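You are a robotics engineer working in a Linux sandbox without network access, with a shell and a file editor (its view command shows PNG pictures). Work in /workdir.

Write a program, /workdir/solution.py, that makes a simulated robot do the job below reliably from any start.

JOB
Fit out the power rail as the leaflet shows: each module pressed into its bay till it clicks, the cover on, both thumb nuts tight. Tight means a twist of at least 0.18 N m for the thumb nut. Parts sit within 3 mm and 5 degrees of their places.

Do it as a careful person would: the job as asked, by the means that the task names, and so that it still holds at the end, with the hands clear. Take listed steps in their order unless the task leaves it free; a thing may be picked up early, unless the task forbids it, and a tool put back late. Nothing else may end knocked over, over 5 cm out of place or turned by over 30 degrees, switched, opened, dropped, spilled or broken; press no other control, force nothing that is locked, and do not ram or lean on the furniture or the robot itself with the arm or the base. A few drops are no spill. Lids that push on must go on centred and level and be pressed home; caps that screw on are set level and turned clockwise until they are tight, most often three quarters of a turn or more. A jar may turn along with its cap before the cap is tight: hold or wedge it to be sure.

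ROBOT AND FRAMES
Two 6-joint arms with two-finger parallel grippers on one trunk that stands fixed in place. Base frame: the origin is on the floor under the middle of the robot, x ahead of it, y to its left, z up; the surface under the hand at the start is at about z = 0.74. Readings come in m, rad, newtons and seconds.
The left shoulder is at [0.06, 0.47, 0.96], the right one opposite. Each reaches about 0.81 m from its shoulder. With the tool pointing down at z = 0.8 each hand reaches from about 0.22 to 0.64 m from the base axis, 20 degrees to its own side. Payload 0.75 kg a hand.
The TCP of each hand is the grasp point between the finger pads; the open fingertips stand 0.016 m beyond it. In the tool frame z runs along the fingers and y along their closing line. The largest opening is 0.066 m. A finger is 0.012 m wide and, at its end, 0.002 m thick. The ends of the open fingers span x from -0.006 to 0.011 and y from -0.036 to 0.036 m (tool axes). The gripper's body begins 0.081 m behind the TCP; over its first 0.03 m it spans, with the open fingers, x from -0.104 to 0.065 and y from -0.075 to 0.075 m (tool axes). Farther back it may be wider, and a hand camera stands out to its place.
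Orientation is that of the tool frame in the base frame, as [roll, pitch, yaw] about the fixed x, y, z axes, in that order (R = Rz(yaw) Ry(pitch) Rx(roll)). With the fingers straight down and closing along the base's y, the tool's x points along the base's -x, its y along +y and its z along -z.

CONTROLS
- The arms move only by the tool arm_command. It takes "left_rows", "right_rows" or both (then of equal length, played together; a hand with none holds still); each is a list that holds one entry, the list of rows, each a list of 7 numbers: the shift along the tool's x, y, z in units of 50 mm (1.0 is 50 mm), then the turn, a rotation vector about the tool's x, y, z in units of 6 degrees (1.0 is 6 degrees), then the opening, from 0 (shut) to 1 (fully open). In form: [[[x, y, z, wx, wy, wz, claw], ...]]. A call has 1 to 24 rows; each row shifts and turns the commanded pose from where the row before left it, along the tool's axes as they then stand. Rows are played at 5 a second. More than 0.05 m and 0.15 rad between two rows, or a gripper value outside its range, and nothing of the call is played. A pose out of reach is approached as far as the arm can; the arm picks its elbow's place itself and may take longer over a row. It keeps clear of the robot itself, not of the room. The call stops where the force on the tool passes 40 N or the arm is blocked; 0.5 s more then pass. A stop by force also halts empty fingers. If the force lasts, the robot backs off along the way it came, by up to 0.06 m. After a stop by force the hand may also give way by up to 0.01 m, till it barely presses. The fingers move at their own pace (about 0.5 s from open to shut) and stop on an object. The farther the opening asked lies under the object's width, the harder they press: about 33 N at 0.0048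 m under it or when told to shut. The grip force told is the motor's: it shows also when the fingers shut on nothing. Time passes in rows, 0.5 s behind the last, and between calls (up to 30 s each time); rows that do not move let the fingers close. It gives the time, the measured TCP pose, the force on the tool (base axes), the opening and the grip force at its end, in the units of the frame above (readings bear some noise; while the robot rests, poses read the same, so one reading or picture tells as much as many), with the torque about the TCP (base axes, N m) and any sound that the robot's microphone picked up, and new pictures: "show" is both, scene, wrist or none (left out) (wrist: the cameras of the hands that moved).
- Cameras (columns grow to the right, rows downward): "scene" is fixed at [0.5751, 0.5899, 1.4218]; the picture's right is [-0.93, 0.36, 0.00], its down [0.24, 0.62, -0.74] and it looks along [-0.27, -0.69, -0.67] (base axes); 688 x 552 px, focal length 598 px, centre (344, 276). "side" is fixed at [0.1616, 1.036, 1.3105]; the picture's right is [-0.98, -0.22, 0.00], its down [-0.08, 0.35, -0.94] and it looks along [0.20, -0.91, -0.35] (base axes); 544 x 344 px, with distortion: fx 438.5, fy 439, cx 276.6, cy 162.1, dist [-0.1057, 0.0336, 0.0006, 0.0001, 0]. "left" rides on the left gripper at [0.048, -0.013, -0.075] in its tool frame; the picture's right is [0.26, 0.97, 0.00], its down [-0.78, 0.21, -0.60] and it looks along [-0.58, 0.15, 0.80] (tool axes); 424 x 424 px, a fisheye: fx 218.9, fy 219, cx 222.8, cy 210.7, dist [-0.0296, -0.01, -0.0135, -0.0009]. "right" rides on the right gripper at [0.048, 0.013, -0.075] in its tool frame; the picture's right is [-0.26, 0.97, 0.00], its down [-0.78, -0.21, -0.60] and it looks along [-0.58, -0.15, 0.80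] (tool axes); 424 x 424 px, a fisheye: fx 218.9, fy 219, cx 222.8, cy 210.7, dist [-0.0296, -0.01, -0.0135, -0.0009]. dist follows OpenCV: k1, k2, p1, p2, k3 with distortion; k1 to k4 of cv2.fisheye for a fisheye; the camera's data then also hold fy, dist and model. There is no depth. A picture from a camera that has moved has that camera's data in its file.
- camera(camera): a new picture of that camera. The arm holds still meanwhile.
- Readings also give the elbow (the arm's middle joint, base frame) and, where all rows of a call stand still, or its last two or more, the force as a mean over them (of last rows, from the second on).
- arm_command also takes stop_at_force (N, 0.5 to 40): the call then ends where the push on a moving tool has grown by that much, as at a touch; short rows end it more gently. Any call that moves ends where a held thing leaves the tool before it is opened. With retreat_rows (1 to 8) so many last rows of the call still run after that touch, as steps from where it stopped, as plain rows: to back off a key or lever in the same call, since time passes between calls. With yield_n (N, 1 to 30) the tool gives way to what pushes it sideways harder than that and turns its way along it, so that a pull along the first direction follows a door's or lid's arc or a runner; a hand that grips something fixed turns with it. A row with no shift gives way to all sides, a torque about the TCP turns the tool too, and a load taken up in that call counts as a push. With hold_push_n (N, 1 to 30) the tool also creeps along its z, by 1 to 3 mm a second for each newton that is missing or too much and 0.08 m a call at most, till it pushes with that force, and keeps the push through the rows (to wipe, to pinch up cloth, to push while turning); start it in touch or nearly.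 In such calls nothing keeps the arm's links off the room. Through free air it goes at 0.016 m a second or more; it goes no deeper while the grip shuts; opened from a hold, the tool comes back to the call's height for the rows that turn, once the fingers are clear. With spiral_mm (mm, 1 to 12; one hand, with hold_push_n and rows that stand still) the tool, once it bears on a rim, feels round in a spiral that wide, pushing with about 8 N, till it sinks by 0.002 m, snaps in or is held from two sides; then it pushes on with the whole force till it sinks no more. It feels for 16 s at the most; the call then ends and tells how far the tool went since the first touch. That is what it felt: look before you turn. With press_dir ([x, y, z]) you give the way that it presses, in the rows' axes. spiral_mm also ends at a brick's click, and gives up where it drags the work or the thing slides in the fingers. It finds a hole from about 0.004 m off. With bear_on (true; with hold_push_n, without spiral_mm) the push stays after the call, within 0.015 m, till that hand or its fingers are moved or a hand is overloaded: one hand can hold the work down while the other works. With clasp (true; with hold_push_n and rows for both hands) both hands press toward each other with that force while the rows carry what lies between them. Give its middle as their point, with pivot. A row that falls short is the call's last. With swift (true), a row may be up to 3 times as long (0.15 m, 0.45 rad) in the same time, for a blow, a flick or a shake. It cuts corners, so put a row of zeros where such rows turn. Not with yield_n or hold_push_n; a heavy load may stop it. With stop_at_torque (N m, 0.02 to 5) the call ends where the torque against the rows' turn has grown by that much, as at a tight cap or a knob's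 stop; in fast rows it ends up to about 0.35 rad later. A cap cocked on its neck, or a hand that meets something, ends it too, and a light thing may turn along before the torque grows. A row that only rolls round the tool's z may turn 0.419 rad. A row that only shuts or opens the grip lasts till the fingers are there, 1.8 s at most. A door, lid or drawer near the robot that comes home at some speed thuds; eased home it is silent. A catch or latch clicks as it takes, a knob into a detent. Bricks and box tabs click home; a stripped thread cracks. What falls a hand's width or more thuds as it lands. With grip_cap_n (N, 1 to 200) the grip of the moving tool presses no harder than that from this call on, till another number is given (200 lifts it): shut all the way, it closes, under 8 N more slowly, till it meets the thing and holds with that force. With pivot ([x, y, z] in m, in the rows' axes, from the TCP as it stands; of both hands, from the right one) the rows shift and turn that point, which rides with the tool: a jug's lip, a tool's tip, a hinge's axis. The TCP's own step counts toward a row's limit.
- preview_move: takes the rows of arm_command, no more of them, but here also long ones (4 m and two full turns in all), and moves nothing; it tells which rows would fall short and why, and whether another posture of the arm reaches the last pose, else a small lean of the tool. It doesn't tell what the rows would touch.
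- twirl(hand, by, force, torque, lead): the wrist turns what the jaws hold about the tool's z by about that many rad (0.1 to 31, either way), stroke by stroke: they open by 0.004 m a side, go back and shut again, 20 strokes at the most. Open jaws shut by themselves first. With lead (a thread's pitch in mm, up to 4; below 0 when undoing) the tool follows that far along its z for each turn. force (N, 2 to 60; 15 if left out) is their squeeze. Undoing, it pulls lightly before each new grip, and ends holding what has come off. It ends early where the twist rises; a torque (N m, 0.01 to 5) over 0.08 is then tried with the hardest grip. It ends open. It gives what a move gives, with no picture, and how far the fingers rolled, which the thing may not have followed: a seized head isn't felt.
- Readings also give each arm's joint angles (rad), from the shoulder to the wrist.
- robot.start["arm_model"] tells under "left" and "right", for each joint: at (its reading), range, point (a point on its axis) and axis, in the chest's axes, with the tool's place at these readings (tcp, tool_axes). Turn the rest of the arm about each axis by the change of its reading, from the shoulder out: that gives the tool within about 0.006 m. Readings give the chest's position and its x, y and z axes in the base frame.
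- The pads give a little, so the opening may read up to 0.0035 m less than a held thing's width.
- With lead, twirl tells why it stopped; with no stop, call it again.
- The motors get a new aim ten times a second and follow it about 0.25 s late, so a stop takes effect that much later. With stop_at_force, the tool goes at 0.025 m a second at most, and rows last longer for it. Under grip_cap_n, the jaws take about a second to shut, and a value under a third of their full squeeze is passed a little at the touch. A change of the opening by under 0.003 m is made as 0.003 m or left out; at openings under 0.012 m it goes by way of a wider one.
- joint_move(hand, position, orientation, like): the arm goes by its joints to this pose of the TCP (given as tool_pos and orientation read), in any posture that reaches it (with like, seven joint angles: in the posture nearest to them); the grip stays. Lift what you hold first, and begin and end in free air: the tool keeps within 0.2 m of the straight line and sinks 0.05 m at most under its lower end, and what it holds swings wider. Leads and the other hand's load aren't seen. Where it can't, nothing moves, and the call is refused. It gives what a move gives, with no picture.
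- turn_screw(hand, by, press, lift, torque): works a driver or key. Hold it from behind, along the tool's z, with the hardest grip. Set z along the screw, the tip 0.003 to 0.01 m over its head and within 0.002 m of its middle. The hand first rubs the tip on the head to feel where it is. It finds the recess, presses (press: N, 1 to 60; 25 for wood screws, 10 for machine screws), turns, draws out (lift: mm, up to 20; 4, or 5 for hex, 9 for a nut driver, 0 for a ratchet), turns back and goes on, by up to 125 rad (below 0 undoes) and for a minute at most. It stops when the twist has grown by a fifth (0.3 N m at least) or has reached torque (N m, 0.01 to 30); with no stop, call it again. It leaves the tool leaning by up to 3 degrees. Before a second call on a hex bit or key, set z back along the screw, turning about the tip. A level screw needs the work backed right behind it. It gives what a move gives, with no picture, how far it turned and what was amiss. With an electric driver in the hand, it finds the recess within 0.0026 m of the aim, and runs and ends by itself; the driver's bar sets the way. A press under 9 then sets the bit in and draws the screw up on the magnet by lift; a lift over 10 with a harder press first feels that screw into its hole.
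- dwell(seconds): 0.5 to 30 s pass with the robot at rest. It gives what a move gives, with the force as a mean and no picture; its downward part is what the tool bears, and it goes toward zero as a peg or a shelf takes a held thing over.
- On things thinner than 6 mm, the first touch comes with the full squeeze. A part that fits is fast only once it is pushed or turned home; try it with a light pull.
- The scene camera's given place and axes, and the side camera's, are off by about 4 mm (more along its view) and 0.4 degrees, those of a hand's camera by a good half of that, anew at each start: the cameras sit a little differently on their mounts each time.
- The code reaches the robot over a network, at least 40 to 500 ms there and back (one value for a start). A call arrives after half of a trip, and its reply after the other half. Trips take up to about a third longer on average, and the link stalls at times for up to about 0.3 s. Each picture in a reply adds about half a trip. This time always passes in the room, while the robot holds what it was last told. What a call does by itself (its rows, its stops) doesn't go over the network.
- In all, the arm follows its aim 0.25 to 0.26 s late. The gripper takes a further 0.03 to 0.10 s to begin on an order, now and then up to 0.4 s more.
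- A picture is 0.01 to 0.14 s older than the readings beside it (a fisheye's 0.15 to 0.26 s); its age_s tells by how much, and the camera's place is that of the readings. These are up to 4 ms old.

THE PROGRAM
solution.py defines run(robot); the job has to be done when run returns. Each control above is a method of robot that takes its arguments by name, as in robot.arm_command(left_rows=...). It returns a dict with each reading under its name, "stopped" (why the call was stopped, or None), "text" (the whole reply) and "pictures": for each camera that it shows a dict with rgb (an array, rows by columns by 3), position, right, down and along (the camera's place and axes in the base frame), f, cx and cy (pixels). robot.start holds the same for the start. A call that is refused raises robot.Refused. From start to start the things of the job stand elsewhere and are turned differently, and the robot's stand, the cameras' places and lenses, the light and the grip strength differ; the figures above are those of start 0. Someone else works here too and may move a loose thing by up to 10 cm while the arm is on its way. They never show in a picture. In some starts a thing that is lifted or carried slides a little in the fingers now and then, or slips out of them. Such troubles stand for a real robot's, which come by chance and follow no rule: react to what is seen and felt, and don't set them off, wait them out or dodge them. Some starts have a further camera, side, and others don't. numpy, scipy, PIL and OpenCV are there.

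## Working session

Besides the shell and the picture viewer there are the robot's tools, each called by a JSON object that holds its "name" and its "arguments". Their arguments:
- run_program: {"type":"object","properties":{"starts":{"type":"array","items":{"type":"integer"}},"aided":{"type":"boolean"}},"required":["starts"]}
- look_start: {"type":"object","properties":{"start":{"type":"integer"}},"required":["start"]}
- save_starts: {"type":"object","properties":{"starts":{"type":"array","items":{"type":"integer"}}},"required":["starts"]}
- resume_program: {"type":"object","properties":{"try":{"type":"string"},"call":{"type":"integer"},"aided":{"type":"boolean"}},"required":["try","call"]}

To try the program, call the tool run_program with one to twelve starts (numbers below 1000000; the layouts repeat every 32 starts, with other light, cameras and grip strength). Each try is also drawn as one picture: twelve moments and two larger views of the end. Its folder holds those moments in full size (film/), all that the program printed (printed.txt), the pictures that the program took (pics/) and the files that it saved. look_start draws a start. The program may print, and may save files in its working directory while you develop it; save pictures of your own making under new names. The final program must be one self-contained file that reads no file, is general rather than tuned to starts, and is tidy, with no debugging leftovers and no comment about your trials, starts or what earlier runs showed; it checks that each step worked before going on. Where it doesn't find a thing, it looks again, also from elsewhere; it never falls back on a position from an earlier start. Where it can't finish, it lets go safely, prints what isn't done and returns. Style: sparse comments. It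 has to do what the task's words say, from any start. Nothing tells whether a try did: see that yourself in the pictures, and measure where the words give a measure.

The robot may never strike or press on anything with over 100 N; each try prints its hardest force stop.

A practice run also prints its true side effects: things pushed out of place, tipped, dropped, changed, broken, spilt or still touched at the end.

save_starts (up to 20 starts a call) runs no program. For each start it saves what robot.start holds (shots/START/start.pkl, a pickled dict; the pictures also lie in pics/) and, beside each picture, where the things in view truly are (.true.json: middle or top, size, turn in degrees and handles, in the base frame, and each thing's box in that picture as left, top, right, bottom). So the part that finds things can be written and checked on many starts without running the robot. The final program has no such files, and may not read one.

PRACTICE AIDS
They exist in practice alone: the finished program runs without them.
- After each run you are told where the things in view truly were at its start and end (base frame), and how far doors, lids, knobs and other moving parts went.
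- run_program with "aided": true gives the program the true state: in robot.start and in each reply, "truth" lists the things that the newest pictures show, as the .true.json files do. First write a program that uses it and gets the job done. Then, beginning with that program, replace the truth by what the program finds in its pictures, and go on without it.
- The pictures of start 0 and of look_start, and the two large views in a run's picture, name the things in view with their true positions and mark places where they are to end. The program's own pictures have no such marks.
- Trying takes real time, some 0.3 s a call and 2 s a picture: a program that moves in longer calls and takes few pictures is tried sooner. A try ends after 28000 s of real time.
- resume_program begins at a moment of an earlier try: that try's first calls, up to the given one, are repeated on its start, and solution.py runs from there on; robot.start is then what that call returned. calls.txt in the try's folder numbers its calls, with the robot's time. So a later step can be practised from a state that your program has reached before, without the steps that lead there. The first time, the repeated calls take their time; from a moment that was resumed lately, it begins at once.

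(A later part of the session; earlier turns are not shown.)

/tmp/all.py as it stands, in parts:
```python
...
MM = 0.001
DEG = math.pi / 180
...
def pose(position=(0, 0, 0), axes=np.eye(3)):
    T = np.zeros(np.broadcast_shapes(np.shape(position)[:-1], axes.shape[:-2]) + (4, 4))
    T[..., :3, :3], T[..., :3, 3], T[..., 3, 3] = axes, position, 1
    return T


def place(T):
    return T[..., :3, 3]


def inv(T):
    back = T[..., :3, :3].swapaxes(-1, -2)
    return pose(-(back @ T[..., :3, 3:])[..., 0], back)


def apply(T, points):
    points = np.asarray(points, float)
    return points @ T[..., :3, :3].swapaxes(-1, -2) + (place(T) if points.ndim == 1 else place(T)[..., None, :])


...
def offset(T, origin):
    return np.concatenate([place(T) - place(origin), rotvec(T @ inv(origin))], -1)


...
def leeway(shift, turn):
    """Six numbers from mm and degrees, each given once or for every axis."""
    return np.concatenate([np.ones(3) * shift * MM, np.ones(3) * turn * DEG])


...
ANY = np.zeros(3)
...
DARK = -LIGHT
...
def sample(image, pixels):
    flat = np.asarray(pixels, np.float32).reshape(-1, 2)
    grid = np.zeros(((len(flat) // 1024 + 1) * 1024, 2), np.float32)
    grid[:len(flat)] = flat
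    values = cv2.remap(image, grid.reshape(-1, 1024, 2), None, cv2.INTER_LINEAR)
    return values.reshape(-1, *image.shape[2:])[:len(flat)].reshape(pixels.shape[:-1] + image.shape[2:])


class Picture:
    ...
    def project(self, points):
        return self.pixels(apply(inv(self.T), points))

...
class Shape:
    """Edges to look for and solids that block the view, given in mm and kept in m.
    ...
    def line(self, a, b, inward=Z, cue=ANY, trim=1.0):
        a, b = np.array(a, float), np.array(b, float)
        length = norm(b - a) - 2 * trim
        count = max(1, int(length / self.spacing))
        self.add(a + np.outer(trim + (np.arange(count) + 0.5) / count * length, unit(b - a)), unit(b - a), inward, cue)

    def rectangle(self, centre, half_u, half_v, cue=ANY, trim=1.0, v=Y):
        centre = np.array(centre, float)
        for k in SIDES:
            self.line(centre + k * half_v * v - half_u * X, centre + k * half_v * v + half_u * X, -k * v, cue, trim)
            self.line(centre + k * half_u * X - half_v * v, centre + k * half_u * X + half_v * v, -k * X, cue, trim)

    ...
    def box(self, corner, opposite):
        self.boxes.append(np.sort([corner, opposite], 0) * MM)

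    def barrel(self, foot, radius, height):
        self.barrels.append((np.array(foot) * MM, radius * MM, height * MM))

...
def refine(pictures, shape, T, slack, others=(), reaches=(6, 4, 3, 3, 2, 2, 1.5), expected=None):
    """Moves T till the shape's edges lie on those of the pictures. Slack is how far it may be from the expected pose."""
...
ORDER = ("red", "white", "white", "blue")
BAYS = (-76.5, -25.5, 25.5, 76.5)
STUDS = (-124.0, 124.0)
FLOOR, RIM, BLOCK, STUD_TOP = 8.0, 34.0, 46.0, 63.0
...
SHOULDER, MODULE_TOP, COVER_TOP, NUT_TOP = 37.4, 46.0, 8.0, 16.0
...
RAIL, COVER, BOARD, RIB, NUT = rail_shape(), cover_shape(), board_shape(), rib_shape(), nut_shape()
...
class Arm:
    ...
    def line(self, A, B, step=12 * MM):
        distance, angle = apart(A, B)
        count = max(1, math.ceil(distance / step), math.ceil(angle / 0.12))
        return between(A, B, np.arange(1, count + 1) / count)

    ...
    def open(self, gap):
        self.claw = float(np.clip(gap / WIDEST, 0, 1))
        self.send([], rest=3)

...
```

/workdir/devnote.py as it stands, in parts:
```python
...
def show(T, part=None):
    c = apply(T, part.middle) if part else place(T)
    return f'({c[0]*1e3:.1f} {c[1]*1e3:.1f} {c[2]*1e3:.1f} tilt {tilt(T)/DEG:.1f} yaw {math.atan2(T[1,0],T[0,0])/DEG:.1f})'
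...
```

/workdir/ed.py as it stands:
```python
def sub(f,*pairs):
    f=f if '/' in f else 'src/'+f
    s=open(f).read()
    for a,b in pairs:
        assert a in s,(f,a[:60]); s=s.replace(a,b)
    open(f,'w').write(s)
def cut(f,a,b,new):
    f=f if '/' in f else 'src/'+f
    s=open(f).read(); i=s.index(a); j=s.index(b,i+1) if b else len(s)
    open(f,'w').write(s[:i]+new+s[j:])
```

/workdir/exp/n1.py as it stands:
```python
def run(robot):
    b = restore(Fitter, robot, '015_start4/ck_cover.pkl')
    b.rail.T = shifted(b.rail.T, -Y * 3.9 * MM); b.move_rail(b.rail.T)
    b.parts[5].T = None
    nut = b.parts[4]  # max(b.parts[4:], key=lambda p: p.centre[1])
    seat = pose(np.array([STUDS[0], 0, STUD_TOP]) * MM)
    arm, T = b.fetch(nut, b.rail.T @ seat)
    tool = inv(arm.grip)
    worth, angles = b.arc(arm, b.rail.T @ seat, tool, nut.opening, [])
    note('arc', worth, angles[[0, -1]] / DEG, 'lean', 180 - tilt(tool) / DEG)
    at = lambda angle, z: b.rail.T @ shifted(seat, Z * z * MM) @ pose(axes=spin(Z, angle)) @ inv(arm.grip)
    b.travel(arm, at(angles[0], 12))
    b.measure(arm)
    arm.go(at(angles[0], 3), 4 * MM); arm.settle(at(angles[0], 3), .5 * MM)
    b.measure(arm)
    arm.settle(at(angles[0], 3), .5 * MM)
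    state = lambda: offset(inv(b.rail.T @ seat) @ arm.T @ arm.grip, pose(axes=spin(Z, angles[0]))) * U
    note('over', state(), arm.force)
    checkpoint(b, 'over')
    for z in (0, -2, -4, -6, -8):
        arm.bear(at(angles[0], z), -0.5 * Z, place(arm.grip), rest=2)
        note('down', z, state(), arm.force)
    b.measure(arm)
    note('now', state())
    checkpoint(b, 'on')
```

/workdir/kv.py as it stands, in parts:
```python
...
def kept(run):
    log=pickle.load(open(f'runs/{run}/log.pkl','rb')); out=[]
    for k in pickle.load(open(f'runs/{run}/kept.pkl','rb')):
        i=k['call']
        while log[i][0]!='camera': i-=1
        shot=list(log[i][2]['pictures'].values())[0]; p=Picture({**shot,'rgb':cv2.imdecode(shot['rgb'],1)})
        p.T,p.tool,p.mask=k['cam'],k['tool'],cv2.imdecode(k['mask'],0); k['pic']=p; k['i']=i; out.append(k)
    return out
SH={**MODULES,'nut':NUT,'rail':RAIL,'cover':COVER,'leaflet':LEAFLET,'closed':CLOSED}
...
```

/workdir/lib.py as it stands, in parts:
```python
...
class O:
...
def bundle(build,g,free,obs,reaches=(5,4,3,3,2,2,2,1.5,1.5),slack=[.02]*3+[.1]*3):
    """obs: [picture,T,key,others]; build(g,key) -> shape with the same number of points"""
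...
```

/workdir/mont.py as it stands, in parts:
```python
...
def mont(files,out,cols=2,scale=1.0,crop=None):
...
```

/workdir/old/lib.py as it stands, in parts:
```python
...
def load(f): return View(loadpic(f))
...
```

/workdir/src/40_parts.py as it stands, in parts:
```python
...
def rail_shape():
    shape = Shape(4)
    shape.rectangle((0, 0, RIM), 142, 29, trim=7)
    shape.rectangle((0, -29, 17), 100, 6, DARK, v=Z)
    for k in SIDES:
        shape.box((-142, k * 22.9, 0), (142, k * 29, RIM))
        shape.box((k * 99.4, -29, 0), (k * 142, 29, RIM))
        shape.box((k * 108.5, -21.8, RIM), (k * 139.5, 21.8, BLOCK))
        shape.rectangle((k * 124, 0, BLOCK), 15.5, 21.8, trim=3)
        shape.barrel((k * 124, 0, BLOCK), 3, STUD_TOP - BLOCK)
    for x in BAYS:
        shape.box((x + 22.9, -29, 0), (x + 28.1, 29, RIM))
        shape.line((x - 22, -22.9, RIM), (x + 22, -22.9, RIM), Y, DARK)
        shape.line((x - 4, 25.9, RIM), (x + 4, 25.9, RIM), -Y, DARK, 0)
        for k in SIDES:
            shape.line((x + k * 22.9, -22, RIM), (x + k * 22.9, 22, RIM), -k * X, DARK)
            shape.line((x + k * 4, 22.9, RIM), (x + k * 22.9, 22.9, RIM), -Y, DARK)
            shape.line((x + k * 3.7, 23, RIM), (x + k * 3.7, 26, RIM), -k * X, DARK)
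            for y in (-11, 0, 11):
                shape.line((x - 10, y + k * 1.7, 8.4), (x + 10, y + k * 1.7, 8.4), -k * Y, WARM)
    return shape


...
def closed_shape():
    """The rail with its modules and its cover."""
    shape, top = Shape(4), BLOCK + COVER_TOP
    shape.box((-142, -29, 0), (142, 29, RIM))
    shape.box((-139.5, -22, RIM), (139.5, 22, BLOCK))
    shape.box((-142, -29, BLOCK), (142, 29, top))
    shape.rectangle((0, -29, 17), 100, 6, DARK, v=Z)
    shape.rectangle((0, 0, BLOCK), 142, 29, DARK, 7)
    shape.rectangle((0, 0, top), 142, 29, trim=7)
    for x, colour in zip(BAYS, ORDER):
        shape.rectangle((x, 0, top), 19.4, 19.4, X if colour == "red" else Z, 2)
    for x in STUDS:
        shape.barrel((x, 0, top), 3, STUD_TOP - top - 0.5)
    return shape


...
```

View /workdir/v/a.png

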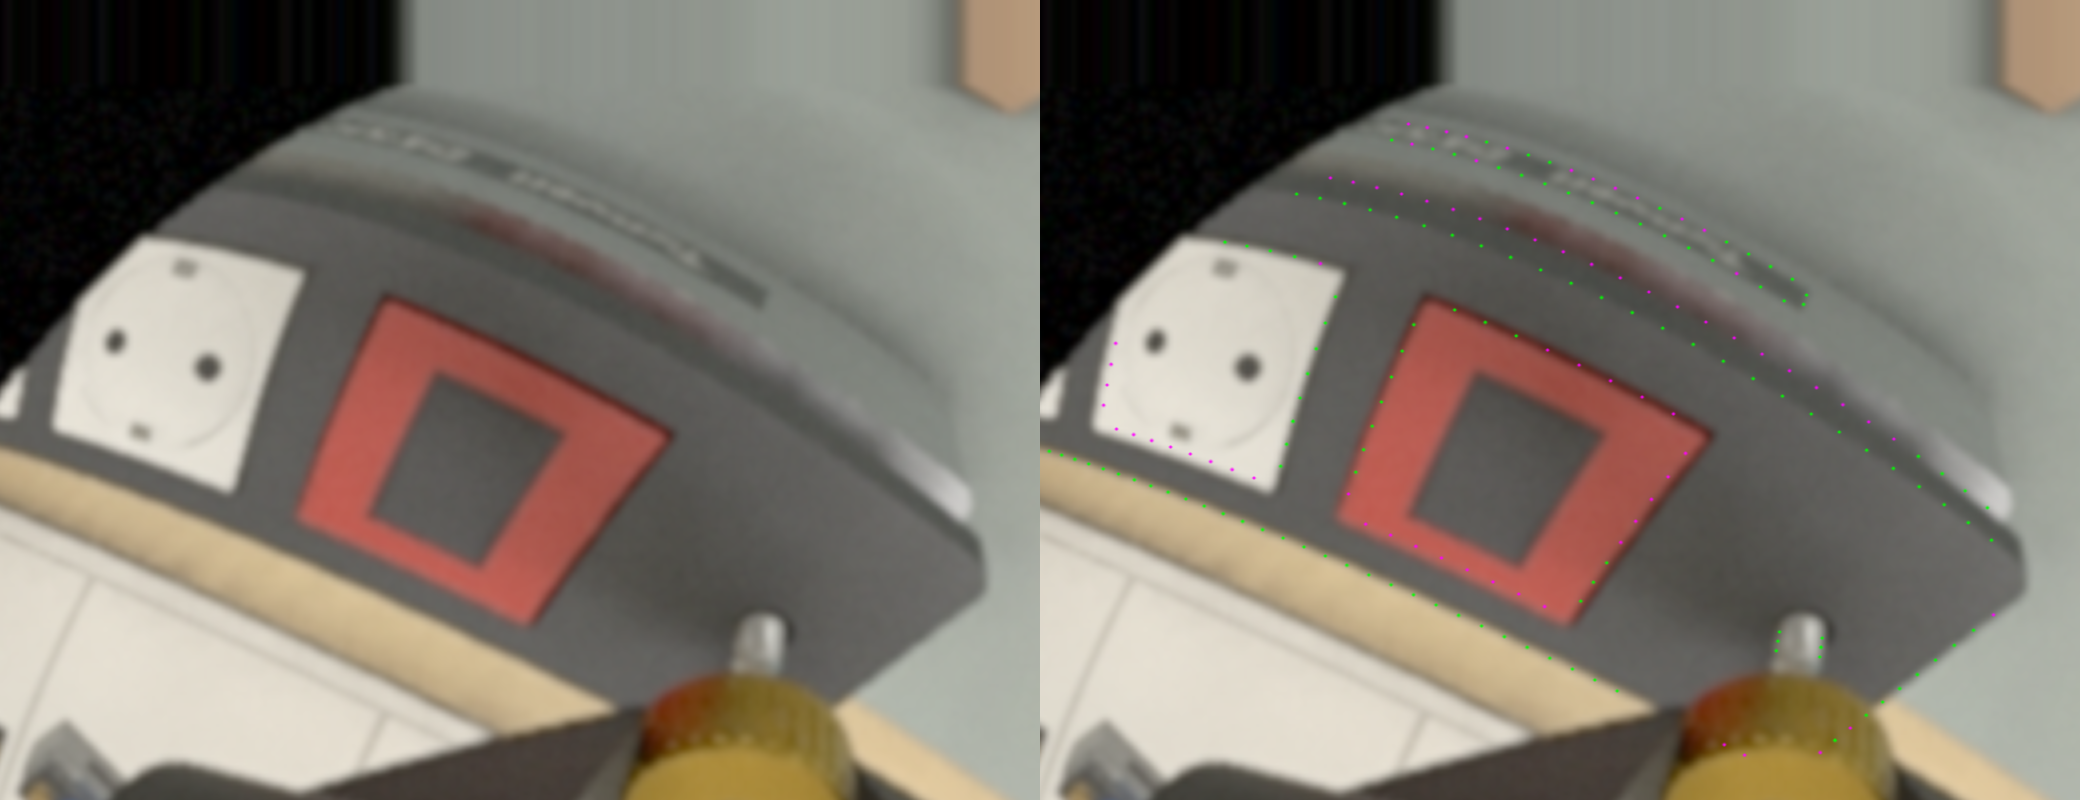

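```bash
cd /workdir; cat > t.py <<'E'
from kv import *
def build(g,key):
    shape, top = Shape(4), BLOCK + COVER_TOP
    shape.box((-142, -29, 0), (142, 29, RIM))
    shape.box((-139.5, -22, RIM), (139.5, 22, BLOCK))
    shape.box((-142, -29, BLOCK+.5), (142, 29, top-.5))
    shape.rectangle((0, -29, g['lz']), g['lx'], g['lh'], DARK, v=Z)
    shape.rectangle((0, 0, g['cz']), 142, 29, ANY, 7)
    shape.rectangle((0, 0, top), 142, 29, trim=7)
    for x, colour in zip(BAYS, ORDER):
        shape.rectangle((x, 0, g['mz']), g['mh'], g['mh'], X if colour == "red" else Z, 2)
    for x in STUDS:
        shape.barrel((x, 0, top), 3, STUD_TOP - top - 0.5)
    return shape
g=dict(lz=17,lx=99.9,lh=6,cz=46,mz=54.5,mh=19.5)
obs=[]
for run in ('017_start4','018_start4','019_start4'):
    for k in kept(run):
        if k['kind']=='closed': obs.append([k['pic'],k['T'],0,[O(SH[n or 'nut'],T) for n,T in k['others'] if n in ('nut','')]])
print(len(obs))
g=bundle(build,g,list(g),obs,reaches=(3,3,2,2,2,1.5,1.5))
for o in obs[::3]: print(refine([o[0]],build(g,0),o[1],leeway(3,1),o[3],(2,1.5)).score, show(o[1]))
# nut relative to refitted rail
for run in ('018_start4','019_start4'):
  ks=kept(run)
  for a,c in list(zip(ks[::2],ks[1::2]))[::2]:
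    f=refine([c['pic']],build(g,0),c['T'],leeway(3,1),[O(NUT,a['T'])],(3,2,2,1.5)); print(offset(inv(f.T)@a['T'],pose([-.124,0,0]))[:3]*1e3,(inv(f.T)@a['T'])[:2,2]/DEG, (place(inv(c['T'])@a['T'])-[-.124,0,0])*1e3)
E
python3 t.py
```

```text
21
median miss 0.1889006446859228
lz=16.97(0.08), lx=100.02(0.04), lh=6.61(0.04), cz=46.58(0.04), mz=54.77(0.02), mh=19.66(0.01)
0.7382547284076062 (599.4 14.8 749.6 tilt 0.6 yaw -89.8)
0.7569500266967829 (597.7 14.4 750.3 tilt 1.2 yaw -90.5)
0.7646850407871968 (598.5 14.6 750.0 tilt 0.9 yaw -90.4)
0.7534350941850902 (598.9 13.9 750.3 tilt 1.1 yaw -90.7)
0.7771925364336804 (597.8 13.8 750.2 tilt 1.1 yaw -90.2)
0.7826765896895166 (598.5 13.3 750.3 tilt 0.9 yaw -90.0)
0.7558112627900322 (601.1 13.1 750.0 tilt 0.5 yaw -90.5)
[-0.28 -0.07 59.2 ] [-0.58  0.15] [-0.41 -0.   58.94]
[-0.21  0.27 58.52] [-1.09  0.1 ] [-0.34  0.39 58.23]
[-0.18  0.69 57.86] [-0.99 -0.08] [-0.33  0.77 57.65]
[-0.31 -0.01 57.46] [-0.49  0.59] [-0.45  0.17 57.12]
[-0.28  0.48 56.71] [-0.95 -0.71] [-0.44  0.6  56.41]
[-0.1   0.36 56.33] [-1.37 -0.45] [-0.27  0.46 55.98]
[-0.38  0.23 54.02] [0.04 0.87] [-0.54  0.36 53.71]
[-0.22  0.38 53.46] [-0.28  1.06] [-0.44  0.56 53.09]
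[ 0.03  0.29 53.64] [-0.8   1.78] [-0.09  0.19 53.54]
```

```bash
cd /workdir; python3 - <<'E'
from ed import *
sub('40_parts.py',('''    shape.rectangle((0, -29, 17), 100, 6, DARK, v=Z)
    shape.rectangle((0, 0, BLOCK), 142, 29, DARK, 7)
''','''    shape.rectangle((0, -29, 17), 100, 6.6, DARK, v=Z)
    shape.rectangle((0, 0, BLOCK + 0.5), 142, 29, trim=7)
'''),('shape.rectangle((x, 0, top), 19.4, 19.4, X if','shape.rectangle((x, 0, top + 0.8), 19.65, 19.65, X if'),
('shape.box((-142, -29, BLOCK), (142, 29, top))','shape.box((-142, -29, BLOCK + 0.5), (142, 29, top))'),
('(0, -29, 17), 100, 6, DARK','(0, -29, 17), 100, 6.6, DARK'))
E
cat > t.py <<'E'
from kv import *
d=pickle.load(open('runs/015_start4/ck_cover.pkl','rb')); B=d['board']
ims=[]
ks=[k for k in kept('015_start4') if k['tag'] in('grip','seat')]
for k in [ks[0],ks[1],ks[-1]]:
    p=k['pic']
    g=np.stack(np.meshgrid(np.arange(-160,160,.4),-np.arange(0,110,.4),[12]),-1)[:,:,0]*MM
    im=np.uint8(sample(p.rgb,p.project(apply(B,g))))[:,:,::-1].copy()
    for x in range(-140,141,20): cv2.line(im,(int((x+160)/.4),0),(int((x+160)/.4),8),(0,0,255),1); cv2.putText(im,str(x),(int((x+160)/.4)-10,20),0,.35,(0,0,255))
    for y in range(20,101,20): cv2.line(im,(0,int(y/.4)),(8,int(y/.4)),(0,0,255),1); cv2.putText(im,str(-y),(10,int(y/.4)+3),0,.35,(0,0,255))
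    ims.append(im)
mont(ims,'v/a.png',1)
E
python3 t.py; ls runs/021_start4/film
```

```text
00_871s.png
01_871s.png
02_917s.png
03_917s.png
04_917s.png
05_917s.png
06_966s.png
07_966s.png
08_966s.png
09_966s.png
10_1016s.png
11_1016s.png
```

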